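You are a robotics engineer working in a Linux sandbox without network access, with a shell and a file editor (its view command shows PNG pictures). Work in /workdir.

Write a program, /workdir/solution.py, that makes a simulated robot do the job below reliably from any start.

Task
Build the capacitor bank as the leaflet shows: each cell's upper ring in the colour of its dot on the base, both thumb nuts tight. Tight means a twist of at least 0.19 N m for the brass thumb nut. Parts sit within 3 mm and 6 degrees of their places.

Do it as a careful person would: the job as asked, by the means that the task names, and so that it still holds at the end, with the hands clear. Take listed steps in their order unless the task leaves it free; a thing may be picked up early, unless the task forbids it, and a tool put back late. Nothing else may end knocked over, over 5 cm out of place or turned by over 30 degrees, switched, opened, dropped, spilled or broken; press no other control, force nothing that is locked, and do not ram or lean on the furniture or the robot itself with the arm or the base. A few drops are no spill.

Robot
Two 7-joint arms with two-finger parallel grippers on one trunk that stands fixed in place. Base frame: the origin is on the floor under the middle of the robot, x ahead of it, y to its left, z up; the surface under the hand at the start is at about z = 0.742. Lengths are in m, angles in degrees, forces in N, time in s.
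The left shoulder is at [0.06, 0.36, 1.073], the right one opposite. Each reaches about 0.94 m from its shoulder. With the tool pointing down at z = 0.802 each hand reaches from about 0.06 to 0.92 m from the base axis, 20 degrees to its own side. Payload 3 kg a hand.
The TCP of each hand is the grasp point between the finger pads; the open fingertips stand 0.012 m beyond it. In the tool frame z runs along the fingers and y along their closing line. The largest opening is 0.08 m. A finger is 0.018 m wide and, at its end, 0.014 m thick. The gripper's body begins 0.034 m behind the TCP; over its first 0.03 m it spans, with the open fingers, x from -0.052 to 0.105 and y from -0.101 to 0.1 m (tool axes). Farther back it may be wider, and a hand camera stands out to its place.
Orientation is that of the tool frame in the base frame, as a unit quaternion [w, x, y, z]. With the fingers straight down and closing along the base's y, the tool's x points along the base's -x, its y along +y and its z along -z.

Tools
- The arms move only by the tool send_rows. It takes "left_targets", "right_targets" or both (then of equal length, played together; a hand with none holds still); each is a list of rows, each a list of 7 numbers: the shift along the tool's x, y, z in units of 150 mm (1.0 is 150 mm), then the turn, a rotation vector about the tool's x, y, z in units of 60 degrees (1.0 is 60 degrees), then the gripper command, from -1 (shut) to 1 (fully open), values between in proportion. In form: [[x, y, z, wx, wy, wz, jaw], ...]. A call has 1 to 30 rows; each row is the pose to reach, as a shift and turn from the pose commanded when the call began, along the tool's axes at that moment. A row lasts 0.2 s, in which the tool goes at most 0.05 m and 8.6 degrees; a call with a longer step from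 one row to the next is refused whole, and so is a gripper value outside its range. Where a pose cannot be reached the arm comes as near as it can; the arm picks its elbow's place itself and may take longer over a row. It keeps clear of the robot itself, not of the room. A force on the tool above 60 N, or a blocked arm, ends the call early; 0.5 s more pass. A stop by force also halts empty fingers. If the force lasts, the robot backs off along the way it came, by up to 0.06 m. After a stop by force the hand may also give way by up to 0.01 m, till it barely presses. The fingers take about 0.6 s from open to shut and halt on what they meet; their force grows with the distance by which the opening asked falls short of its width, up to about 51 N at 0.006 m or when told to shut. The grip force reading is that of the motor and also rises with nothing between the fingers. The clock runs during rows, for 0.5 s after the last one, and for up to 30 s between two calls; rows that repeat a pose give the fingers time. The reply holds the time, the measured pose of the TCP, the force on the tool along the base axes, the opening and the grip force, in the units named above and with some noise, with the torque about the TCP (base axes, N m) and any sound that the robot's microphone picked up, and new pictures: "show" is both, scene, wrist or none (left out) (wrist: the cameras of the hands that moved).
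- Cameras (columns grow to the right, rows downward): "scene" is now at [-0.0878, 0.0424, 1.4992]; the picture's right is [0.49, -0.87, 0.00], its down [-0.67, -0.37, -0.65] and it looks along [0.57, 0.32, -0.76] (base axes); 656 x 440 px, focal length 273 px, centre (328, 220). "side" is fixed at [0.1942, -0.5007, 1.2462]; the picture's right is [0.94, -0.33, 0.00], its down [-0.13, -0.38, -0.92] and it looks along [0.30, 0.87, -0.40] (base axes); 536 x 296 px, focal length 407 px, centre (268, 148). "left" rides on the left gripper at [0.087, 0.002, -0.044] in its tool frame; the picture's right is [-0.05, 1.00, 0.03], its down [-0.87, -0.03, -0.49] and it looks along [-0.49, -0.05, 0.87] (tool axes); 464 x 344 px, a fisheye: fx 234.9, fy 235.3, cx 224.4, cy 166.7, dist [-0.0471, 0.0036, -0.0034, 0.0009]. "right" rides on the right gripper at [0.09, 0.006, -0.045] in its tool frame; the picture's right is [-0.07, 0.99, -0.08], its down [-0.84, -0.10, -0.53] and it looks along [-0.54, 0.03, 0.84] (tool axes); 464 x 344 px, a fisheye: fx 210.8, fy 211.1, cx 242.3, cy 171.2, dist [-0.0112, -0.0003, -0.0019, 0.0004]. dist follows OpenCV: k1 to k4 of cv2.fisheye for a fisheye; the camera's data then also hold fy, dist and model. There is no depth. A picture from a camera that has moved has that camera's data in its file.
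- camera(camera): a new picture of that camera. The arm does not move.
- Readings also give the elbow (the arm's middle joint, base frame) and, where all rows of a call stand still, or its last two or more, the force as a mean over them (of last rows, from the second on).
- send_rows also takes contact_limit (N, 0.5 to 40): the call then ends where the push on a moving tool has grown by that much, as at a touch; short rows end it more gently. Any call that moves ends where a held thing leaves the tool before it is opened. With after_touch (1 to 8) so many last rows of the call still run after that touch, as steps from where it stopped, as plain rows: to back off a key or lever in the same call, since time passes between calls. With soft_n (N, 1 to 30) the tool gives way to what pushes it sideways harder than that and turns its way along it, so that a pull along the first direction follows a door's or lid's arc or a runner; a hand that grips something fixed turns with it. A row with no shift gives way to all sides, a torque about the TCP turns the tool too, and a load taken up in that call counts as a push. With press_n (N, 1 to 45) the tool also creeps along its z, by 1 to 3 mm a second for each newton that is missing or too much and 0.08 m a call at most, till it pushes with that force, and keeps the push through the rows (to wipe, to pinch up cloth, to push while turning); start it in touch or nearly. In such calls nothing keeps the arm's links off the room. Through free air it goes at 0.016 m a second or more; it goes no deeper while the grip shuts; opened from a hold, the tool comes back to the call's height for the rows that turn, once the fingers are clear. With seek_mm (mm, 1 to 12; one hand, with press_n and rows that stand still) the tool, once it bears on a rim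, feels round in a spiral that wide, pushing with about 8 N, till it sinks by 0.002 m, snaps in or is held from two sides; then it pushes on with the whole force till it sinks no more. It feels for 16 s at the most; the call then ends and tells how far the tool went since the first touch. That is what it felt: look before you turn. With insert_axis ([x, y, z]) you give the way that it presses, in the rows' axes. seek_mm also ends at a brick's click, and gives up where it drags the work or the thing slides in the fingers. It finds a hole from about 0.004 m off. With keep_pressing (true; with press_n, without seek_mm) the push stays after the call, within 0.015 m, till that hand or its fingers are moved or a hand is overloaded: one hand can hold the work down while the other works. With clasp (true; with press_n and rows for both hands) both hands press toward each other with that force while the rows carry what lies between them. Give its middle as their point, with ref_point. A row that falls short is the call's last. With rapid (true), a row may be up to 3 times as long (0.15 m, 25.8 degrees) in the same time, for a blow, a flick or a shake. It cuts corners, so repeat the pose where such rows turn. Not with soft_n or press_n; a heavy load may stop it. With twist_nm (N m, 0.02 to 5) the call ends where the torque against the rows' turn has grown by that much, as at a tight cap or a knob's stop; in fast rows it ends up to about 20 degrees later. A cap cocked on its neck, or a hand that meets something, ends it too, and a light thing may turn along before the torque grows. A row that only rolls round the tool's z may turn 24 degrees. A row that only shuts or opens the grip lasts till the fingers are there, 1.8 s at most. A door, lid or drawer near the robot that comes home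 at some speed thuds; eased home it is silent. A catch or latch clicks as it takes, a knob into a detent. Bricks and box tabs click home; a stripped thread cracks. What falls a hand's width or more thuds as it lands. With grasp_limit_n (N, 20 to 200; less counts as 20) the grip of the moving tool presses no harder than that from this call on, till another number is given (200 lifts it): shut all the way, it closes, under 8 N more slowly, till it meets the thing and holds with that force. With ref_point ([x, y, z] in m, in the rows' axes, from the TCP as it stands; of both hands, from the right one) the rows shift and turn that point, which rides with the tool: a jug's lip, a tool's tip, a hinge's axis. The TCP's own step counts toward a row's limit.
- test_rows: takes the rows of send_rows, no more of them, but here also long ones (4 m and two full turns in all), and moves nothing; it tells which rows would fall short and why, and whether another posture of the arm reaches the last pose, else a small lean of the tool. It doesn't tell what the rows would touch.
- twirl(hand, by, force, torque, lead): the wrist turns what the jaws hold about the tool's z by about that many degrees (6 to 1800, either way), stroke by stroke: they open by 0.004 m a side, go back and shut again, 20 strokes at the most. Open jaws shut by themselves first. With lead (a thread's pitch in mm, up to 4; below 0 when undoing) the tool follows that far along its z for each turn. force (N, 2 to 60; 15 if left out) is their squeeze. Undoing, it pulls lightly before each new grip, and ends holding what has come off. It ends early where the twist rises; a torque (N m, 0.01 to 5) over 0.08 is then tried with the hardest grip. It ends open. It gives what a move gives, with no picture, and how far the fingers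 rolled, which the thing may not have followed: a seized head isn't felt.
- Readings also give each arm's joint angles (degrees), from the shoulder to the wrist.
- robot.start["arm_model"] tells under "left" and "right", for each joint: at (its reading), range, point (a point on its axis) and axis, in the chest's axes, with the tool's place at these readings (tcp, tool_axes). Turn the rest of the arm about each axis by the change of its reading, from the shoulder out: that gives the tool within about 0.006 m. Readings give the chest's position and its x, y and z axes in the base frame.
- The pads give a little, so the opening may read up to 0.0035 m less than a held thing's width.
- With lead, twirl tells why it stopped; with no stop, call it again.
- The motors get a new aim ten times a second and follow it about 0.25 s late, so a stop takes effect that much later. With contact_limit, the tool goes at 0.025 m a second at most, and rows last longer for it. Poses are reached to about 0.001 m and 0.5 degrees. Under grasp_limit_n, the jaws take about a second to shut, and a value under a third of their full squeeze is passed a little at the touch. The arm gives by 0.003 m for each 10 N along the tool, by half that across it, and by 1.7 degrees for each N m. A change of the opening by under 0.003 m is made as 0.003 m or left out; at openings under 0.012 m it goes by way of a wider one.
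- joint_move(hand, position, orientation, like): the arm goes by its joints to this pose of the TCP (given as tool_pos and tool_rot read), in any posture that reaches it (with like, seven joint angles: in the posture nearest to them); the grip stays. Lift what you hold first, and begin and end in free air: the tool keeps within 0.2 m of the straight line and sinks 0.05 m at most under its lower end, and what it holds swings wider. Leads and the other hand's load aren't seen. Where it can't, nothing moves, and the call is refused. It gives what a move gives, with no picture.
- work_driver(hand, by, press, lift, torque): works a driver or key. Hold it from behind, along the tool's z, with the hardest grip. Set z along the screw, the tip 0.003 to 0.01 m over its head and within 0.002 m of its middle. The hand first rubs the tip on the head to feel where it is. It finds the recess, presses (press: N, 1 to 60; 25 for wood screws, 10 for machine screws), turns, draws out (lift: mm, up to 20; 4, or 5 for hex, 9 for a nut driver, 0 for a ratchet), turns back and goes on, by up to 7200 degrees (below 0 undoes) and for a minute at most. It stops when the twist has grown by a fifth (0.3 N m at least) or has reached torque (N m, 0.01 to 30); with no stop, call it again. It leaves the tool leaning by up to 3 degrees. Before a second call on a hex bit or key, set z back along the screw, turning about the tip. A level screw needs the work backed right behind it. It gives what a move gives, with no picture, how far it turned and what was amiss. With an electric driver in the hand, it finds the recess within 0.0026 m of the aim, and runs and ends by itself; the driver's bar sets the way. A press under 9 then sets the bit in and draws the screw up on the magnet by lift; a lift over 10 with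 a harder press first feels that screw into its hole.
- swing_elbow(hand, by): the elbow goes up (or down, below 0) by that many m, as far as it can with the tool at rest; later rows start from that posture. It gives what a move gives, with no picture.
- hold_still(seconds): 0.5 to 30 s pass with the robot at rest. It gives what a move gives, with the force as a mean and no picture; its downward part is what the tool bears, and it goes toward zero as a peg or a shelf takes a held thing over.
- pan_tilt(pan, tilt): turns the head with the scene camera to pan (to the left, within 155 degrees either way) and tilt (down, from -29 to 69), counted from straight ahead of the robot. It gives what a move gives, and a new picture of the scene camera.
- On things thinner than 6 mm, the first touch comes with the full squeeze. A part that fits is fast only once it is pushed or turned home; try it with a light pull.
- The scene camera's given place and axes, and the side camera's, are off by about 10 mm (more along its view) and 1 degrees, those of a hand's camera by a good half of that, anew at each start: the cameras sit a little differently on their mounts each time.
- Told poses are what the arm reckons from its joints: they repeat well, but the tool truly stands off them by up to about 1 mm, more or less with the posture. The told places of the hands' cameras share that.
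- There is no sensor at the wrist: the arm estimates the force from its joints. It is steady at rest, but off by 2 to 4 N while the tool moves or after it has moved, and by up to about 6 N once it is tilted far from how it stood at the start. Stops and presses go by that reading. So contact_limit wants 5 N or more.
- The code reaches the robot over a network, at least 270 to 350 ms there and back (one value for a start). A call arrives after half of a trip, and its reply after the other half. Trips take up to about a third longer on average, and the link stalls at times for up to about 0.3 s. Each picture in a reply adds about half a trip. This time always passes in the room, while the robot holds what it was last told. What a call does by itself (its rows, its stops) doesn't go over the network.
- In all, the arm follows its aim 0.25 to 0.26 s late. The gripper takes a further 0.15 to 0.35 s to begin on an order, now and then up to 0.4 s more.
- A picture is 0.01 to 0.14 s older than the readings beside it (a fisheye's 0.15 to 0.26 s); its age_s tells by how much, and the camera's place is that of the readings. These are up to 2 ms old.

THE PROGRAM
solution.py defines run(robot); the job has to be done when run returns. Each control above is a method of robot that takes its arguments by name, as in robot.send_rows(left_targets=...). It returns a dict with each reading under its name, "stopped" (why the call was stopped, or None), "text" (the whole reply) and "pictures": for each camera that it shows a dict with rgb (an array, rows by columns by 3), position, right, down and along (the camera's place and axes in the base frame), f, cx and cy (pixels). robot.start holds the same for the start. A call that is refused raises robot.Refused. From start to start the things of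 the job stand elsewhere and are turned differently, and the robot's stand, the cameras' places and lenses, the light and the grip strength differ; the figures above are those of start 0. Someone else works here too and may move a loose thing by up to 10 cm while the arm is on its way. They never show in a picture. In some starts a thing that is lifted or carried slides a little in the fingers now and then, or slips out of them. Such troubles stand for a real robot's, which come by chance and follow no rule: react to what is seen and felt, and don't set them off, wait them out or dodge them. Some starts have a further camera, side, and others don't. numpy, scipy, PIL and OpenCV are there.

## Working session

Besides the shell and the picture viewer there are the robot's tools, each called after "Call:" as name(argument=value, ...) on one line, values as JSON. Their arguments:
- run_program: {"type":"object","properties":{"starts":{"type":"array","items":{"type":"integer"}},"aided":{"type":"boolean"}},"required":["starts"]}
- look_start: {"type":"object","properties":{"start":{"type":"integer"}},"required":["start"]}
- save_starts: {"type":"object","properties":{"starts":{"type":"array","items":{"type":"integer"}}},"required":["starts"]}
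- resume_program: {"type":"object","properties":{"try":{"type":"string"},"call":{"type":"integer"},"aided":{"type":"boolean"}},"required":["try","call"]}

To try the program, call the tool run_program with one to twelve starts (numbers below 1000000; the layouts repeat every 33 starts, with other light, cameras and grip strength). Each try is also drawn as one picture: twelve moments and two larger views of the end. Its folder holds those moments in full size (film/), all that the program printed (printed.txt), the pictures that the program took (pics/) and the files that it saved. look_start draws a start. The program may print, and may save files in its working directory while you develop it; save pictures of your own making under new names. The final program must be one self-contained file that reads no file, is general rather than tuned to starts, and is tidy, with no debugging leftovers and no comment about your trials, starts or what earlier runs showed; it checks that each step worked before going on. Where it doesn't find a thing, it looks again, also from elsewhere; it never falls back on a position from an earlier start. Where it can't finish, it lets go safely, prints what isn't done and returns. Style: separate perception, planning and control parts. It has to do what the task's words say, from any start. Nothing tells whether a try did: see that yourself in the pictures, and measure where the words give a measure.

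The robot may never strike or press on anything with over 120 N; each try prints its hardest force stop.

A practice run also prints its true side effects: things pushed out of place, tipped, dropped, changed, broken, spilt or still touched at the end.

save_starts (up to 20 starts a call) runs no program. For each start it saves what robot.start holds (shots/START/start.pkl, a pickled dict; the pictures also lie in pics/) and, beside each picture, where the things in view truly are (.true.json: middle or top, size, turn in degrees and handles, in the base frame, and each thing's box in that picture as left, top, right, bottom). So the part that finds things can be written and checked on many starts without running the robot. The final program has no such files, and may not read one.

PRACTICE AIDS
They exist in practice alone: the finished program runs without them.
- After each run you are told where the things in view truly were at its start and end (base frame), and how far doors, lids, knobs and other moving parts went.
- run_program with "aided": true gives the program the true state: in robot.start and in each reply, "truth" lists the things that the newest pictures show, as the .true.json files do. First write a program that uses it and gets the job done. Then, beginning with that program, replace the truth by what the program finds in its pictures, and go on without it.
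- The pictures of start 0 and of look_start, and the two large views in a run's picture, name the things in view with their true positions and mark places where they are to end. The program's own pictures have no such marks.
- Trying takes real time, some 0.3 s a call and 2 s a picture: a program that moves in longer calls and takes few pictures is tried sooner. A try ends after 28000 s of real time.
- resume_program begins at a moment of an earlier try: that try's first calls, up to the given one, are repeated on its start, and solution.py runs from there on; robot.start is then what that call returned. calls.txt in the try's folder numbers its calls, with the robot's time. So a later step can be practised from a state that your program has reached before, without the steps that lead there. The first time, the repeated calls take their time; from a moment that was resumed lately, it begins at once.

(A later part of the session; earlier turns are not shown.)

```bash
cd /workdir && cat src/a_head.py src/f_aleaflet.py src/h_arm.py src/i_move.py
```

```text
"""Builds the capacitor bank of the leaflet with a two-armed robot.

Parts of this file: geometry and the kit's shapes, perception (hand cameras), planning (reach,
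clearance, grasps), control (one arm's moves) and the job (the leaflet's steps, each one checked).
Lengths are in m and angles in degrees, except for joint vectors, which are in radians.
"""
import itertools
from dataclasses import dataclass, field, replace
from functools import cached_property, lru_cache
from operator import itemgetter

import cv2
import numpy as np
from scipy import fft, ndimage
from scipy.optimize import least_squares
from scipy.spatial.transform import Rotation

# ======================================================================================
# Geometry
# ======================================================================================

MM = 0.001
X, Y, Z = np.eye(3)
TOOL_DOWN = np.diag([-1.0, 1.0, -1.0])
inverse = np.linalg.inv
length = np.linalg.norm
first = itemgetter(0)


class Trouble(Exception):
    """A step did not work out."""


def unit(v):
    return v / (length(v, axis=-1, keepdims=True) + 1e-12)


def turn(axis, degrees):
    return Rotation.from_rotvec(np.radians(degrees)[..., None] * np.asarray(axis, float)).as_matrix()


def pose(position=(0, 0, 0), rotation=np.eye(3)):
    """A pose as a 4 x 4 matrix, or a stack of them."""
    result = np.zeros(np.broadcast_shapes(np.shape(position)[:-1], np.shape(rotation)[:-2]) + (4, 4))
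    result[..., :3, :3], result[..., :3, 3], result[..., 3, 3] = rotation, position, 1
    return result


def shifted(frame, offset):
    return pose(offset) @ frame


def carry(frame, points):
    """Points given in a frame (or in each of a stack of frames), in that frame's parent."""
    points = np.asarray(points, float)
    if frame.ndim == 2:
        return points @ frame[:3, :3].T + frame[:3, 3]
    return points @ frame[:, :3, :3].transpose(0, 2, 1) + frame[:, None, :3, 3]


def heading(v):
    return np.degrees(np.arctan2(v[1], v[0]))


def angle_between(a, b):
    return np.degrees(np.arccos(np.clip(np.sum(unit(a) * unit(b), axis=-1), -1, 1)))


def rotation_vector(rotation):
    return Rotation.from_matrix(rotation).as_rotvec(degrees=True)


def blend(a, b, share):
    """The pose that lies a share of the straight way from a to b."""
    swing = turn(rotation_vector(b[:3, :3] @ a[:3, :3].T), share)
    return pose(a[:3, 3] + share * (b[:3, 3] - a[:3, 3]), swing @ a[:3, :3])


def apart(a, b):
    """How far two poses differ, up to a hand's width from their origins."""
    return length(carry(a, 0.05 * np.eye(3)) - carry(b, 0.05 * np.eye(3)), axis=1).max()


def is_near(a, b, within):
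    return apart(a, b) < within


def tool_rotation(yaw, pitch=0.0, roll=0.0):
    """Fingers down, the camera facing along yaw; pitch swings the fingers that way too."""
    return turn(Z, yaw) @ turn(Y, -pitch) @ turn(X, roll) @ TOOL_DOWN


def lattice(*axes):
    return np.stack(np.meshgrid(*axes, indexing="ij"), axis=-1)


# ======================================================================================
# Planning: the leaflet
# ======================================================================================

@dataclass(eq=False)
class Slot:
    """A part's place in the bank (mm, in the base's frame)."""
    name: str
    kind: str
    x: float
    z: float
    ledges: tuple  # how far over its place the part meets things that it may catch on, from the top down
    guides: dict = field(default_factory=dict)  # the slots whose parts it has to fit, and how closely it follows each
    tilt: float = 0
    part: Part = None

    def pose(self, scene):
        return scene.base @ pose(np.array([self.x, 0, self.z]) * scene.unit, turn(X, self.tilt))

    def seat(self, scene):
        """Where a nut is once it has been turned down."""
        return shifted(self.pose(scene), -NUT_RUN * scene.unit * Z)

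    def aim(self, scene):
        """Its pose, moved to suit where its guides really are."""
        shift, skew = np.zeros(3), 0.0
        for guide, share in self.guides.items():
            local, lever = inverse(scene.base) @ guide.part.frame, (self.x - guide.x) * scene.unit
            shift += share * np.array([local[0, 3] - guide.x * scene.unit, local[1, 3], 0])
            if guide.kind in PLATES:
                shift += share * lever * local[1, 0] / local[0, 0] * Y
            elif lever:
                skew -= share * np.degrees(local[1, 3] / lever)
        return shifted(self.pose(scene), scene.base[:3, :3] @ shift) @ pose(rotation=turn(Z, skew))

    def miss(self, scene, frame):
        """How far a pose is from the slot: across, in height at its worse end, and in degrees."""
        local = inverse(self.pose(scene)) @ frame
        skew = 90 - abs(90 - angle_between(local[:3, 0], X)) if self.kind in PLATES else 0
        height = frame[2, 3] - self.pose(scene)[2, 3] + length(frame[2, :2] * SIZES[self.kind][:2]) * scene.unit / 2
        return length(local[:2, 3]), height, max(skew, angle_between(local[:3, 2], Z))

    def fits(self, scene, part, leeway=1):
        return part.kind == self.kind and (np.abs(self.miss(scene, part.frame)) / leeway < [2.7 * MM, 2.4 * MM, 5]).all()


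def leaflet_steps():
    """The leaflet's steps in their order; within a step the order is free."""
    low_links = [Slot(f"lower link {k + 1}", "link", x, 3, (POCKET_HEIGHT,)) for k, x in enumerate(POCKETS)]
    frame = Slot("cell frame", "frame", 0, SPACER_HEIGHT + 4.5, (ROD_HEIGHT - SPACER_HEIGHT,))
    cells = [Slot(f"cell {k + 1}", "cell", x, 40, (17, 5), {frame: 0.6}, 180 * (k % 2)) for k, x in enumerate(SEATS)]
    top_links = [Slot(f"upper link {k + 1}", "link", PITCH * (2 * k - 1), 77, (5,), dict.fromkeys(cells[2 * k + 1:2 * k + 3], 0.4))
                 for k in range(2)]
    posts = [Slot(kind, kind, cell.x, 85, (5,), {cell: 0.6}) for kind, cell in (("red post", cells[0]), ("black post", cells[5]))]
    bar = Slot("clamp bar", "bar", 0, 84, (ROD_HEIGHT - 80,), dict.fromkeys(posts, 0.15))
    nuts = [Slot(f"{end} thumb nut", "nut", x, 94.5 + NUT_RUN, (ROD_HEIGHT - 88 - NUT_RUN,)) for end, x in zip(("left", "right"), RODS)]
    return [low_links, [frame], cells, top_links, posts, [bar], nuts]


# ======================================================================================
# Control
# ======================================================================================

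class Arm:
    """One arm with its gripper and its camera."""

    def __init__(self, robot, side):
        self.robot, self.side = robot, side
        self.note(robot.start)
        self.kinematics = Kinematics(robot.start["arm_model"][side], np.array(robot.start["chest position"]))
        self.eye = Eye(robot.start["pictures"][side], self.tool)
        self.asked, self.asked_opening, self.parked = self.tool, MAX_OPENING, False
        self.load, self.held, self.slack = None, None, 0.0  # the part in the fingers, its pose there, how askew it was taken

    def note(self, reply):
        def reading(name):
            return np.array(reply[f"{self.side}_{name}"], float)

        self.tool = pose(reading("tool_pos"), Rotation.from_quat(np.roll(reading("tool_rot"), -1)).as_matrix())
        self.joints, self.force, self.twist = np.radians(reading("joint angles")), reading("force"), reading("moment")[2]
        self.opening, self.stopped = float(reading("grip_width")), reply.get("stopped")
        return reply

    def call(self, control, **arguments):
        try:
            return self.note(getattr(self.robot, control)(**arguments))
        except self.robot.Refused as refusal:
            raise Trouble(f"{control} was refused: {refusal}") from refusal

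    def follow(self, poses, opening=None, **options):
        """Runs through tool poses, one a row, with one opening or one for each. Tells whether it got to the end."""
        openings = np.minimum(self.asked_opening if opening is None else opening, np.full(len(poses), MAX_OPENING))
        self.asked_opening = openings[-1]
        for start in range(0, len(poses), 30):
            path = np.array([self.asked, *poses[start:start + 30]])
            steps, jaws = inverse(self.asked) @ path[1:], 2 * openings[start:start + 30] / MAX_OPENING - 1
            rows = np.c_[steps[:, :3, 3] / 0.15, rotation_vector(steps[:, :3, :3]) / 60, jaws]
            self.call("send_rows", **{f"{self.side}_targets": rows.tolist()}, **options)
            if self.stopped:
                passed = [blend(a, b, share) for a, b in zip(path, path[1:]) for share in np.linspace(0, 1, 40)]
                self.assume(min(passed, key=lambda frame: apart(frame, self.tool)), "row's line" in self.stopped)
                return False
            self.assume(path[-1], self.is_at(path[-1], (1.6 + 0.15 * length(self.force)) * MM))
        return True

    def assume(self, asked, holds):
        """Rows count from the pose last asked for, unless the robot has given that up for the measured one."""
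        self.asked = asked if holds else self.tool

    def line(self, *corners, stride=0.035, opening=None, **options):
        """Goes straight from corner to corner, by one stride a row at most."""
        poses, start = [], self.asked
        for corner, most in zip(corners, np.broadcast_to(stride, len(corners))):
            step = inverse(start) @ corner
            count = 1 + int(max(length(step[:3, 3]) / most, length(rotation_vector(step[:3, :3])) / 6))
            poses, start = poses + [blend(start, corner, (k + 1) / count) for k in range(count)], corner
        return self.follow(poses + poses[-1:], opening, **options)

    def feel(self, *corners, stride=0.01, limit=10):
        """Goes slowly and stops at a touch. Tells whether it got to the end untouched."""
        return self.line(*corners, stride=stride, contact_limit=limit)

    def roll(self, angles, opening=None):
        """Rolls the tool about its own axis to each of these angles in turn, counted from where it stands."""
        return self.follow(self.asked @ pose(rotation=turn(Z, angles)), opening)

    def seek(self):
        """Bears down on the load and feels round in a spiral till it sinks."""
        self.follow([self.asked] * 3, press_n=8, seek_mm=4, insert_axis=(-self.asked[2, :3]).tolist())
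        self.asked = self.tool

    def swing(self, tool, joints):
        """Goes to a tool pose by the joints. Tells whether it got there."""
        try:
            self.call("joint_move", hand=self.side, position=tool[:3, 3].tolist(), like=np.degrees(joints).tolist(),
                      orientation=np.roll(Rotation.from_matrix(tool[:3, :3]).as_quat(), 1).tolist())
            self.assume(tool, self.is_at(tool, 2 * MM))
        except Trouble:
            path = np.linspace(self.joints, joints, 3 + int(np.degrees(abs(joints - self.joints).max()) / 5))
            self.line(*self.kinematics.forward(path[1:-1])[0], tool)
        return not self.stopped and self.is_at(tool, 0.01)

    def dropped(self):
        """Whether the fingers have shut on nothing."""
        return self.opening < 3 * MM

    def is_at(self, tool, within):
        return is_near(self.tool, tool, within)

    def set_fingers(self, opening):
        self.follow([self.asked] * 3, opening)

    def look(self):
        view = View(self.robot.camera(camera=self.side)["pictures"][self.side], self.eye, self.opening)
        self.tool = view.tool
        return view


class Mover:
    """Moves the arms about without touching anything. One arm works at a time, while the other is parked."""

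    def __init__(self, planner):
        self.planner, self.scene, self.arms = planner, planner.scene, planner.arms

    def other(self, arm):
        return self.arms[arm is self.arms[0]]

    def body(self, arm):
        """The hand with its load, as balls in the tool's frame."""
        load = [moved_balls(arm.held, self.scene.shapes[arm.load.kind].balls)] if arm.load else []
        return np.vstack([PALM, finger_balls(arm.opening)] + load)

    def travel(self, arm, stop):
        for tool, joints in self.planner.route(arm, stop, self.body(arm), arm.load):
            arm.parked = False
            if not arm.swing(tool, joints):
                raise Trouble(f"the {arm.side} arm stopped on its way: {arm.stopped}")

    def park(self, arm):
        if not arm.parked:
            self.travel(arm, self.planner.parking(arm))
            arm.parked = True

    def go(self, arm, stop):
        self.park(self.other(arm))
        self.travel(arm, stop)

    def go_over(self, arm, tool):
        self.go(arm, self.planner.standoff(arm, tool, self.body(arm), arm.load))

    @staticmethod
    def descend(arm, tool):
        """From a standoff across to over a pose, and warily down to it."""
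        arm.feel(shifted(tool, (arm.asked - tool)[2, 3] * Z), tool)
        if arm.stopped and not arm.dropped():
            arm.feel(tool, stride=5 * MM)
        if arm.stopped or not arm.is_at(tool, 4 * MM):
            raise Trouble(f"the {arm.side} hand did not get down: {arm.stopped}")

    def ascend(self, arm):
        """Up off a part or with it, and across to a standoff."""
        if arm.parked:
            return
        clear = shifted(arm.asked, 0.025 * (Z if arm.load else way_out(arm.tool)))
        tool, _ = self.planner.standoff(arm, clear, self.body(arm), arm.load, arm.joints)
        arm.line(clear, shifted(clear, (tool - clear)[2, 3] * Z), tool, stride=[0.008, 0.025, 0.025])


# ======================================================================================
# The job: looking round
# ======================================================================================

ROUGH_BASE_TOP = 0.756
SURVEY_PLACES = ([(-0.05, -0.12), (-0.3, -0.12), (-0.32, 0.05), (-0.3, 0.2), (-0.05, 0.1)],
                 [(0.15, -0.12), (0.36, -0.12), (0.36, 0.04), (0.34, 0.19), (0.15, 0.1)])


class Lookout:
    """Takes the hand cameras to where they see what has to be known."""

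    def __init__(self, mover):
        self.mover, self.planner, self.scene, self.arms = mover, mover.planner, mover.scene, mover.arms

    def look_round(self, arm, stops):
        views = []
        for stop in stops:
            try:
                self.mover.go(arm, stop)
            except Trouble as trouble:
                print(f"left out a view: {trouble}")
                continue
            arm.follow([arm.asked] * (1 if arm.asked_opening == MAX_OPENING else 4), MAX_OPENING)
            views.append(arm.look())
        return views

    def find_the_base(self, middle):
        """Looks from high up round a rough guess."""
        left, right = self.arms
        right.parked = right.swing(*self.planner.parking(right))
        for x, y, z, pitch in ((0.03, 0, 0.3, -5), (0.03, 0, 0.3, 15), (-0.03, -0.08, 0.32, 0), (-0.03, 0.06, 0.32, 0), (-0.06, 0, 0.22, 20)):
            reach = middle + [x, y, z] - left.kinematics.shoulder
            tool = pose(left.kinematics.shoulder + reach * min(1, 0.68 / length(reach)), tool_rotation(heading(reach) / 2, pitch))
            if left.swing(tool, left.kinematics.solve(tool[None])[0][0]) and left.follow([tool]):
                found = find_base(left.look(), middle, 0.4)
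                if found:
                    return found
        raise Trouble("the base was not found")

    def calibrate(self, arm, base_known):
        views = []
        for count in (8, 5, 5):
            views += self.look_round(arm, self.planner.calibration_stops(arm, count))
            found = calibrate(arm.eye, views, self.scene.base, self.scene.scale, base_known)
            if found:
                return found
        raise Trouble(f"the {arm.side} camera could not be calibrated")

    def overview(self, arm, places):
        stops = (stop for x, y in places for stop in self.planner.views_of(arm, carry(self.scene.mat, [x, y, 0]), 0.09, 0.28, 1))
        return self.look_round(arm, stops)

    def survey(self):
        """Calibrates each hand's camera on the base's dots, and looks over that hand's half of the bench."""
        scene, (left, right) = self.scene, self.arms
        scene.begin(*self.find_the_base(scene.base[:3, 3]))
        scene.begin(*self.calibrate(left, False))
        views = self.overview(left, SURVEY_PLACES[0])
        self.calibrate(right, True)
        furnished = False
        for arm, places in itertools.islice(itertools.cycle(zip(self.arms, SURVEY_PLACES)), 1, 5):
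            views += self.overview(arm, places)
            furnished, scene.parts = furnished or scene.find_fixtures(views), []
            scene.find_missing(views, scene.area)
            if furnished and not scene.missing():
                break
        scene.add_board()

    def free_arm(self, point):
        return min(self.arms, key=lambda arm: (bool(arm.load), length((point - arm.kinematics.shoulder)[:2]) + 0.15 * arm.parked))

    def review(self, point):
        """Looks anew at what lies round a point, from several sides."""
        arm, point = self.free_arm(point), np.r_[point[:2], self.scene.bench]
        views = self.look_round(arm, self.planner.views_of(arm, point, 0.12, 0.25, 4))
        if len(views) > 1:
            self.scene.review(views, self.scene.around(point, 0.22), [arm.load for arm in self.arms])

    def search(self, slots):
        """Looks over the bench till there is a part for one of these slots."""
        for x, y in itertools.chain(*SURVEY_PLACES * 2):
            if any(self.scene.loose(slot.kind) for slot in slots):
                return
            self.review(carry(self.scene.mat, [x, y, 0]))
        raise Trouble(f"no {slots[0].kind} is to be found")

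    def inspect(self, slot, part):
        """Measures from two sides how a part sits, and counts it as built in if it sits right."""
        scene, reach = self.scene, max(SIZES[part.kind][0] * self.scene.unit / 2, 0.06)
        point = np.r_[part.frame[:2, 3], scene.base[2, 3] + 0.04]
        arm = min(self.arms, key=lambda arm: (bool(arm.load), arm.parked))
        views = scene.see_bank(self.look_round(arm, self.planner.views_of(arm, point, reach, 0.13, 2)))
        seen = scene.see_placed(part, slot.pose(scene), views) if views else None
        if seen is None:
            raise Trouble(f"the {slot.name} is not to be seen in its place")
        part.frame = seen
        trace("note", slot.name, np.array(slot.miss(scene, seen)) * [1e3, 1e3, 1], (inverse(slot.pose(scene)) @ seen)[:3, 3] * 1e3)
        if not slot.fits(scene, part):
            raise Trouble(f"the {slot.name} does not sit right")
        slot.part, part.built_in = part, True
```

```bash
cd /workdir && cat src/g_plan.py
```

```text
# ======================================================================================
# Planning: grips, transfers, outlooks and routes
# ======================================================================================

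GAPS = np.array([14, 10, 7, 4]) * MM  # how much wider than a part the fingers may open


@dataclass
class Grip:
    """A way to hold a part: the tool's pose in the part's frame. Only a final grip can build the part in."""
    tool: np.ndarray
    width: float
    cost: float
    final: bool = True


def grips_for(kind, shape, eye):
    mm, (long, wide, thick) = shape.unit, np.array(SIZES[kind]) * shape.unit

    def from_above(lowest, pitch, x=0.0, yaw=0):
        height = lowest + FINGERTIP * np.cos(np.radians(pitch)) + 9 * MM * abs(np.sin(np.radians(pitch)))
        return pose([x, 0, height], tool_rotation(yaw, pitch))

    if kind == "cell":
        grips = [Grip(pose(along * mm * Z, tool_rotation(0, pitch)) @ pose(-short * MM * Z), wide, 0.004 * abs(along) + 0.2 * short)
                 for pitch in range(-175, 180, 10) for along in (-26, -16, 0, 16, 26) for short in (2, 7)]
        grips += [Grip(pose(rotation=turn(Y, pitch)) @ pose(20 * mm * Z, TOOL_DOWN), wide, 0.3) for pitch in (0, 180)]
        grips += [Grip(pose(rotation=turn(X, side)) @ pose((9 * mm + FINGERTIP) * Z, TOOL_DOWN), CELL_BODY * mm + MM, 3, False) for side in (90, -90)]
    elif kind == "nut":
        grips = [Grip(from_above(-1.5 * mm, pitch), wide, abs(pitch) / 90, pitch == 0) for pitch in range(-50, 51, 10)]
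    elif kind not in PLATES:
        grips = [Grip(from_above(-4 * mm, pitch), 9.8 * mm, abs(pitch) / 90) for pitch in range(-64, 65, 8)]
    elif kind == "link":
        grips = [Grip(from_above(0.3 * MM - thick / 2, pitch), wide, abs(pitch) / 15) for pitch in range(-30, 31, 10)]
        grips += [Grip(from_above(0.3 * MM - thick / 2, pitch, yaw=90), long, 1.5, False) for pitch in range(-30, 46, 15)]
    else:
        grips = [Grip(from_above(1.5 * MM - thick / 2, pitch, x * MM), wide, abs(pitch) / 15 + abs(x) / 40)
                 for pitch in range(-30, 31, 10) for x in range(-42, 43, 7)]
    if kind == "frame":  # with a finger in each of the middle holes
        grips += [Grip(from_above(1.5 * MM - thick / 2, pitch, yaw=90), 10 * mm, 1 + abs(pitch) / 15) for pitch in (-10, 0, 10)]
    clear = clearance(shape.solids, np.array([grip.tool for grip in grips]), PALM) > 5 * MM
    if kind == "bar":  # one of its holes has to show, or a slide along it would go unseen
        hole = np.array([[SEATS[5] + x, 0, 4] for x in (-7, 10)]) * mm
        clear &= [eye.shows(carry(inverse(grip.tool), hole), wide).all() for grip in grips]
    return list(itertools.compress(grips, clear))


@dataclass
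class Stations:
    """For each grip, the best way for one arm to hold a part that is at some pose."""
    grips: list
    costs: np.ndarray
    tools: np.ndarray


@dataclass
class Transfer:
    """One arm takes a part and sets it down: into its slot or, with no slot, on the bench to be taken anew."""
    cost: float
    arm: "Arm"
    part: Part
    grip: Grip
    take: np.ndarray
    leave: np.ndarray
    slot: Slot = None
    tries: int = 0  # troubles since the part was taken
    spin: np.ndarray = None  # which way round the part goes into its slot

    def __lt__(self, other):
        return self.cost < other.cost

    def holds_as_planned(self):
        return is_near(inverse(self.arm.held), self.grip.tool, 4 * MM)


@dataclass
class Stroke:
    """How an arm turns a nut: it rolls by so many degrees about a middle pose, which is given in the base's frame."""
    arm: "Arm"
    sweep: float
    middle: np.ndarray
    width: float


def finger_gaps(solids, tools, width):
    """How much wider than a part the fingers can open at each tool pose, with some room left round them."""
    gaps = np.zeros(len(tools))
    for gap in GAPS:
        if not gaps.all():
            gaps[gaps == 0] = gap * (clearance(solids, shifted(tools[gaps == 0], 3 * MM * Z), finger_balls(width + gap, gap / 4)) > 0)
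    return gaps


def way_out(tool):
    """The steepest direction in which open fingers slide off a part."""
    return unit(Z - tool[2, 1] * tool[:3, 1])


def squeeze_cost(room, least, plenty):
    return np.where(room < least, np.inf, (1 - ramp(room, least, plenty)) ** 2)


def least_cost(stations):
    return min(of_arm.costs.min() for of_arm in stations.values())


def slots_for(part, parts, slots):
    """The slots that a part may have: a cell leaves those alone that standing cells fit as they stand."""
    slots = [slot for slot in slots if slot.kind == part.kind]

    def spare(tilt):
        standing = [other for other in parts if other is not part and abs(angle_between(other.frame[:3, 2], Z) - tilt) < 30]
        return sum(slot.tilt == tilt for slot in slots) > len(standing)

    return [slot for slot in slots if part.kind != "cell" or spare(slot.tilt)] or slots


class Planner:
    """Chooses how the arms reach things, by trying out many poses of the tool."""

    def __init__(self, scene, arms):
        self.scene, self.arms = scene, arms
        self.failures = []  # tool poses that did not work
        self.foreseen = []  # solids that are not there yet
        self.random = np.random.default_rng(0)

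    def obstacles(self, without=None):
        columns = [Solid(pose(arm.kinematics.shoulder - 0.2 * Z), (0.1, 0.1, 0.3), True) for arm in self.arms]
        return self.scene.solids(without) + columns + self.foreseen

    @lru_cache(maxsize=None)
    def grips(self, arm, kind):
        return grips_for(kind, self.scene.shapes[kind], arm.eye)

    def posture_costs(self, arm, tools, solids, least_room, seed=None):
        """How awkward each tool pose is for the arm (infinite: out of reach), and the joints for it."""
        joints, reached = arm.kinematics.solve(tools, seed)
        costs = (2 * squeeze_cost(arm.kinematics.spare(joints), -1, 18) + 0.3 * joints[:, 2] ** 2
                 + 3 * squeeze_cost(ball_clearance(solids, *arm.kinematics.link_balls(joints)), least_room, AMPLE))
        return np.where(reached, costs, np.inf), joints

    def descent_costs(self, arm, tools, solids):
        """How awkward it is for the arm to come straight down to each tool pose without changing its posture."""
        costs, joints = self.posture_costs(arm, tools, solids, 5 * MM)
        good = np.isfinite(costs)
        if good.any():
            more, raised = self.posture_costs(arm, shifted(tools[good], 0.11 * Z), solids, 5 * MM, joints[good])
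            costs[good] += 0.3 * more + 6 * squeeze_cost(-abs(raised - joints[good])[:, ::2].max(1), -0.7, -0.25)
        return costs

    def pose_costs(self, arm, tools, width, gap, solids):
        """How awkward it is to come down to each tool pose, for a part of this width and the gap wished for."""
        tests = [lambda t: np.where(angle_between(t[:, :3, 2], -Z) < 66, (angle_between(t[:, :3, 2], -Z) / 50) ** 2, np.inf),
                 lambda t: np.where(arm.kinematics.shortfall(t) < 0, 0, np.inf),
                 lambda t: np.where(clearance(solids, shifted(t, 1.5 * MM * Z), finger_balls(width + GAPS[-1])) > 0.2 * MM, 0, np.inf),
                 lambda t: 3 * squeeze_cost(clearance(solids, t, PALM), 1.5 * MM, 14 * MM),
                 lambda t: 4 * squeeze_cost(finger_gaps(solids, t, width), MM, gap),
                 lambda t: self.descent_costs(arm, t, solids)]
        costs = np.zeros(len(tools))
        for test in tests:
            if np.isfinite(costs).any():
                costs[np.isfinite(costs)] += test(tools[np.isfinite(costs)])
        return costs + self.failure_costs(tools)

    def failure_costs(self, tools):
        """Keeps plans away from the tool poses that did not work."""
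        marks = PALM[::200, :3]
        return sum(4 * ramp(length(carry(tools, marks) - carry(failed, marks), axis=-1).max(1), 0.08, 0.01) for failed in self.failures)

    def allows(self, plan, tool):
        """Whether the arm of a transfer can let go at another pose than planned."""
        return np.isfinite(self.pose_costs(plan.arm, tool[None], plan.grip.width, GAPS[2], self.obstacles(plan.part))[0])

    def stations(self, arm, grips, part, frame, taking):
        """Tries every grip in every way in which it fits the part at this pose, and a little askew for taking it."""
        solids, spins = self.obstacles(part), pose(rotation=turn(Z, np.arange(0, 360, 180 if part.kind in PLATES else 10)))
        tools = frame @ spins @ np.array([grip.tool for grip in grips])[:, None]
        axis, skews = Z, np.zeros(1)
        if taking and part.kind == "cell" and abs(frame[2, 2]) < 0.5:
            skews = np.array([0, -14, 14, -27, 27])
        elif taking and part.kind in PLATES:
            axis, skews = frame[:3, 0], np.array([0, -4, 4, -9, 9])
        tools = np.concatenate([pose(tools[..., :3, 3], turn(axis, skew) @ tools[..., :3, :3]) for skew in skews], axis=1)
        costs = np.repeat(8 * (skews != 0) + 3 * abs(skews) / max(skews.max(), 1), len(spins)) + np.zeros((len(grips), 1))
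        widths = np.array([grip.width for grip in grips])
        for width in np.unique(widths):
            chosen, gap = widths == width, GAPS[0 if taking else 2]
            costs[chosen] += self.pose_costs(arm, tools[chosen].reshape(-1, 4, 4), width, gap, solids).reshape(-1, costs.shape[1])
        if not taking:  # the dots show best from in front of the base
            costs += 0.2 * (1 + tools[..., :3, 0] @ self.scene.base[:3, 1])
        best = np.arange(len(grips)), costs.argmin(1)
        return Stations(grips, costs[best], tools[best])

    def both_arms(self, part, frame, taking):
        return {arm: self.stations(arm, self.grips(arm, part.kind), part, frame, taking) for arm in self.arms}

    @staticmethod
    def cheapest(part, takes, leaves, slot):
        """The best transfer, given the arms' stations at its two ends."""
        options = []
        for arm, take in takes.items():
            costs = take.costs + leaves[arm].costs + [grip.cost if grip.final or not slot else np.inf for grip in take.grips]
            k = int(np.argmin(costs))
            options.append(Transfer(costs[k] + 0.4 * arm.parked, arm, part, take.grips[k], take.tools[k], leaves[arm].tools[k], slot))
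        return min(options)

    def into_slots(self, part, takes, goals):
        return min(self.cheapest(part, takes, leaves, slot) for slot, leaves in goals.items())

    def transfer(self, wishes):
        """The best way of one of the parts into one of its slots, by way of a free spot on the bench if need be."""
        leaves, options = {}, []
        for part, slots in wishes.items():
            leaves.update({slot: self.both_arms(part, slot.pose(self.scene), False) for slot in slots if slot not in leaves})
            takes, goals = self.both_arms(part, part.frame, True), {slot: leaves[slot] for slot in slots}
            options.append((least_cost(takes), part, takes, goals))
        best = min(self.into_slots(*option[1:]) for option in options)
        for least, part, takes, goals in sorted(options, key=first):
            for tried, spot in enumerate(self.free_spots(part) if best.cost > least + 7 else []):
                onward = self.into_slots(part, self.both_arms(part, spot, True), goals).cost + 2
                if onward + least < best.cost:
                    relay = self.cheapest(part, takes, self.both_arms(part, spot, False), None)
                    best = min(best, replace(relay, cost=relay.cost + onward))
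                if best.cost < least + 7 + 0.5 * tried:
                    break
        return best

    def choose(self, slots):
        """The next transfer toward these slots.

        What lies loose on the bank goes first; then come lying cells, while there is room to tip them in.
        """
        scene, parts = self.scene, [part for kind in dict.fromkeys(slot.kind for slot in slots) for part in self.scene.loose(kind)]

        def rank(part):
            return not scene.is_on_bank(part), abs(part.frame[2, 2]) > 0.5

        for _, group in itertools.groupby(sorted(parts, key=rank), rank):
            plan = self.transfer({part: slots_for(part, parts, slots) for part in group})
            if np.isfinite(plan.cost):
                return plan
        raise Trouble(f"no {slots[0].kind} can be brought into its place")

    def clearing(self, part):
        """A transfer to a free spot for a part that the finished bank would wall in, or None."""
        scene, takes, ways = self.scene, self.both_arms(part, part.frame, True), []
        self.foreseen = [Solid(scene.base, np.array([SEATS[5] + 17.5, 17.5, 82]) * scene.unit)]
        later = least_cost(self.both_arms(part, part.frame, True))
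        if later > least_cost(takes) + 3:
            ways = [self.cheapest(part, takes, self.both_arms(part, spot, False), None) for spot in self.free_spots(part)]
        self.foreseen = []
        return min((way for way in ways if way.cost < later), default=None)

    def onward(self, plan, slots):
        """A new way for a part as it now lies in the fingers: into one of the slots, else to a free spot, else back."""
        arm, part, grips = plan.arm, plan.part, [replace(plan.grip, tool=inverse(plan.arm.held))]

        def way_to(frame, slot):
            takes = {arm: Stations(grips, np.zeros(1), plan.take[None])}
            return self.cheapest(part, takes, {arm: self.stations(arm, grips, part, frame, False)}, slot)

        def choices():
            yield [way_to(slot.pose(self.scene), slot) for slot in slots if slot.kind == part.kind], np.inf
            if not plan.slot:
                yield [way_to(plan.leave @ inverse(plan.grip.tool), None)], 4
            for fall in (0, 4 * MM, 9 * MM):  # the fingertips may stand out under the part
                yield [way_to(shifted(spot, fall * Z), None) for spot in self.free_spots(part)], np.inf

        for ways, most in choices():
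            if ways and min(ways).cost < most:
                return replace(min(ways), tries=plan.tries)
        return replace(plan, grip=grips[0], leave=plan.take, slot=None)

    def free_spots(self, part):
        """Poses in which a part could rest for a while: on the mat, the roomiest and handiest first, or in the tray."""
        scene, (tilt, height) = self.scene, STANCES[part.kind][0]
        points = Area(scene.mat, (-0.3, 0.36), (-0.18 if part.kind in BEAMS else -0.15, 0.15)).grid(0.01, [height * scene.unit]).reshape(-1, 3)
        yaws = {"cell": [90, 270, 60, 300, 120, 240, 0, 180], "link": [0, 45, 90, 135]}.get(part.kind, [0])
        frames = pose(points[:, None], scene.mat[:3, :3] @ turn(Z, yaws) @ turn(X, tilt)).reshape(-1, 4, 4)
        others = [solid for solid in self.obstacles(part) if solid is not scene.fixtures["bench"]]
        spans = np.array([length(frames[:, :2, 3] - arm.kinematics.shoulder[:2], axis=1) for arm in self.arms])
        costs = (3 * squeeze_cost(clearance(others, frames, scene.shapes[part.kind].balls[::4]), 8 * MM, AMPLE)
                 + 10 * ((spans - 0.55) ** 2).sum(0) + 0.05 * np.tile(np.arange(len(yaws)), len(points)))
        for _ in range(12):
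            if np.isfinite(costs.min()):
                spot = frames[np.argmin(costs)]
                yield spot
                costs += 3 * (length(frames[:, :3, 3] - spot[:3, 3], axis=1) < 0.07) * (abs(frames - spot)[:, :3, :3].max((1, 2)) < 0.1)
        for place in scene.tray_places() if part.kind == "cell" else []:
            if all(length((other.frame - place)[:2, 3]) > 0.058 for other in scene.parts if other is not part):
                yield place

    def outlooks(self, arm, points, heights):
        """Free poses from which the camera sees all the points: their costs, the tool's poses and the joints."""
        count, middle, solids, draw = 4000, points.mean(0), self.obstacles(), self.random.uniform
        tools = pose(middle + draw([-0.22, -0.22, heights[0]], [0.22, 0.22, heights[1]], (count, 3)),
                     tool_rotation(heading(middle - arm.kinematics.shoulder) + draw(-110, 110, count), draw(-35, 35, count), draw(-25, 25, count)))
        tools = tools[arm.eye.shows(carry(inverse(tools), points), MAX_OPENING).all(1)]
        tools = tools[angle_between((tools @ arm.eye.mount)[:, None, :3, 3] - points, Z).max(1) < 57][:900]
        tools = tools[clearance(solids, tools, np.vstack([PALM, finger_balls(MAX_OPENING)])) > 0.025]
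        if not len(tools):
            return np.zeros(0), tools, np.zeros((0, 7))
        costs, joints = self.posture_costs(arm, tools, solids, 0.025)
        return costs[costs < 1.5], tools[costs < 1.5], joints[costs < 1.5]

    def views_of(self, arm, point, reach, height, count):
        """Up to so many stops (tool pose, joints) from which the camera sees a point from different sides."""
        points = point + np.array([X, Y, Z, -X, -Y, -Z, 0 * Z]) * [reach, reach, 0.04]
        costs, tools, joints = self.outlooks(arm, points, (height - 0.02, height + 0.02))
        sides, stops, now = (tools @ arm.eye.mount)[:, :3, 3] - point, [], arm.joints
        costs = costs + (angle_between(sides, Z) / 35) ** 2
        for _ in range(min(count, len(tools))):
            k = np.argmin(costs + 0.4 * abs(joints - now).max(1))
            stops.append((tools[k], joints[k]))
            costs, now = costs + 4 * ramp(angle_between(sides, sides[k]), 42, 0), joints[k]
        return stops

    def calibration_stops(self, arm, count):
        sized = resized(self.scene.base, self.scene.scale)
        dots = np.vstack([carry(sized, DOTS[::5] * MM) + 0.018 * side for side in (X, Y, -X, -Y)] + [carry(sized, DOTS * MM)])
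        _, tools, joints = self.outlooks(arm, dots, (0.14, 0.28))
        chosen = most_telling(arm.eye, tools, sized, count) if len(tools) else []
        return [(tools[k], joints[k]) for k in sorted(chosen, key=lambda k: joints[k, 6])]

    def standoff(self, arm, tool, body, without, seed=None):
        """A stop over a tool pose, where the hand and its load are above the work and well clear of everything."""
        lowest = (carry(tool, body[:, :3])[:, 2] - body[:, 3]).min()
        level = self.scene.base[2, 3] + ROD_HEIGHT * self.scene.unit + 0.03
        offsets = lattice(*[[0, -0.03, 0.03, -0.06, 0.06]] * 2, [0, 0.04, 0.08]).reshape(-1, 3)
        tools, solids = shifted(tool, offsets + max(level - lowest, 0) * Z), self.obstacles(without)
        costs, joints = self.posture_costs(arm, tools, solids, 0, arm.kinematics.solve(tool[None], seed)[0])
        costs += 15 * length(offsets, axis=1) + 20 * (1 - ramp(clearance(solids, tools, body), 0, 0.025))
        if not np.isfinite(costs.min()):
            raise Trouble("there is no room for the arm")
        return tools[np.argmin(costs)], joints[np.argmin(costs)]

    def route(self, arm, stop, body, without):
        """Stops (tool pose, joints) between which the joints can swing straight, ending at the given one."""
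        kinematics, solids = arm.kinematics, self.obstacles(without)

        def room(start, end):
            path = np.linspace(start, end, 3 + int(np.degrees(abs(end - start).max()) / 4))
            return np.minimum(clearance(solids, kinematics.forward(path)[0], body), ball_clearance(solids, *kinematics.link_balls(path)))

        direct = room(arm.joints, stop[1])
        needed = min(0.018, direct[0] - 2 * MM, direct[-1] - 2 * MM)
        if direct.min() >= needed:
            return [stop]
        seeds = arm.joints + self.random.uniform(0, 1, (100, 1)) * (stop[1] - arm.joints)
        offsets = self.random.uniform([-1, -1, 0], [1, 1, 1], (100, 3)) * np.linspace(0.04, 0.25, 100)[:, None]
        tools = shifted(kinematics.forward(seeds)[0], offsets)
        joints, reached = kinematics.solve(tools, seeds)
        early, late = [], []
        for via in zip(tools[reached], joints[reached]):
            there, onward = (room(end, via[1]).min() >= needed for end in (arm.joints, stop[1]))
            if there and onward:
                return [via, stop]
            early, late = early + [via] * int(there), late + [via] * int(onward)
        for one, other in itertools.product(early[:15], late[:15]):
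            if room(one[1], other[1]).min() >= needed:
                return [one, other, stop]
        raise Trouble("there is no clear way for the arm")

    def stroke(self, slot):
        """The best way to turn the nut of a slot, with the fingers clear of the post and the elbow clear of the room."""
        solids, seat, options = self.obstacles(slot.part), slot.seat(self.scene), []
        for arm, sweep in itertools.product(self.arms, (120, 90, 60)):
            grip = min(self.grips(arm, "nut"), key=lambda grip: grip.cost)
            tools = np.array([seat @ pose(rotation=turn(Z, np.arange(0, 360, 10) + yaw)) @ grip.tool
                              for yaw in np.linspace(sweep / 2, -sweep / 2, 7)])
            costs, joints = self.posture_costs(arm, tools[3], solids, 3 * MM)
            costs += 240 / sweep + 0.4 * arm.parked + self.failure_costs(tools[3])
            for row in tools:
                costs += 0.3 * self.posture_costs(arm, row, solids, 8 * MM, joints)[0]
                costs += squeeze_cost(clearance(solids, row, np.vstack([PALM, finger_balls(grip.width + GAPS[2])])), 0, 4 * MM)
            options.append((costs.min(), Stroke(arm, sweep, inverse(self.scene.base) @ tools[3, np.argmin(costs)], grip.width)))
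        cost, stroke = min(options, key=first)
        if not np.isfinite(cost):
            raise Trouble(f"there is no room to turn the {slot.name}")
        return stroke

    def parking(self, arm):
        """A stop high in front of the arm's own shoulder, out of the other arm's way."""
        ahead = heading(self.scene.mat[:3, 1]) - 5 if arm.side == "left" else -25
        tool = pose(arm.kinematics.shoulder + turn(Z, ahead) @ [0.32, 0, 0.3], tool_rotation(ahead + 80 * (arm.side == "left")))
        return tool, arm.kinematics.solve(tool[None])[0][0]
```

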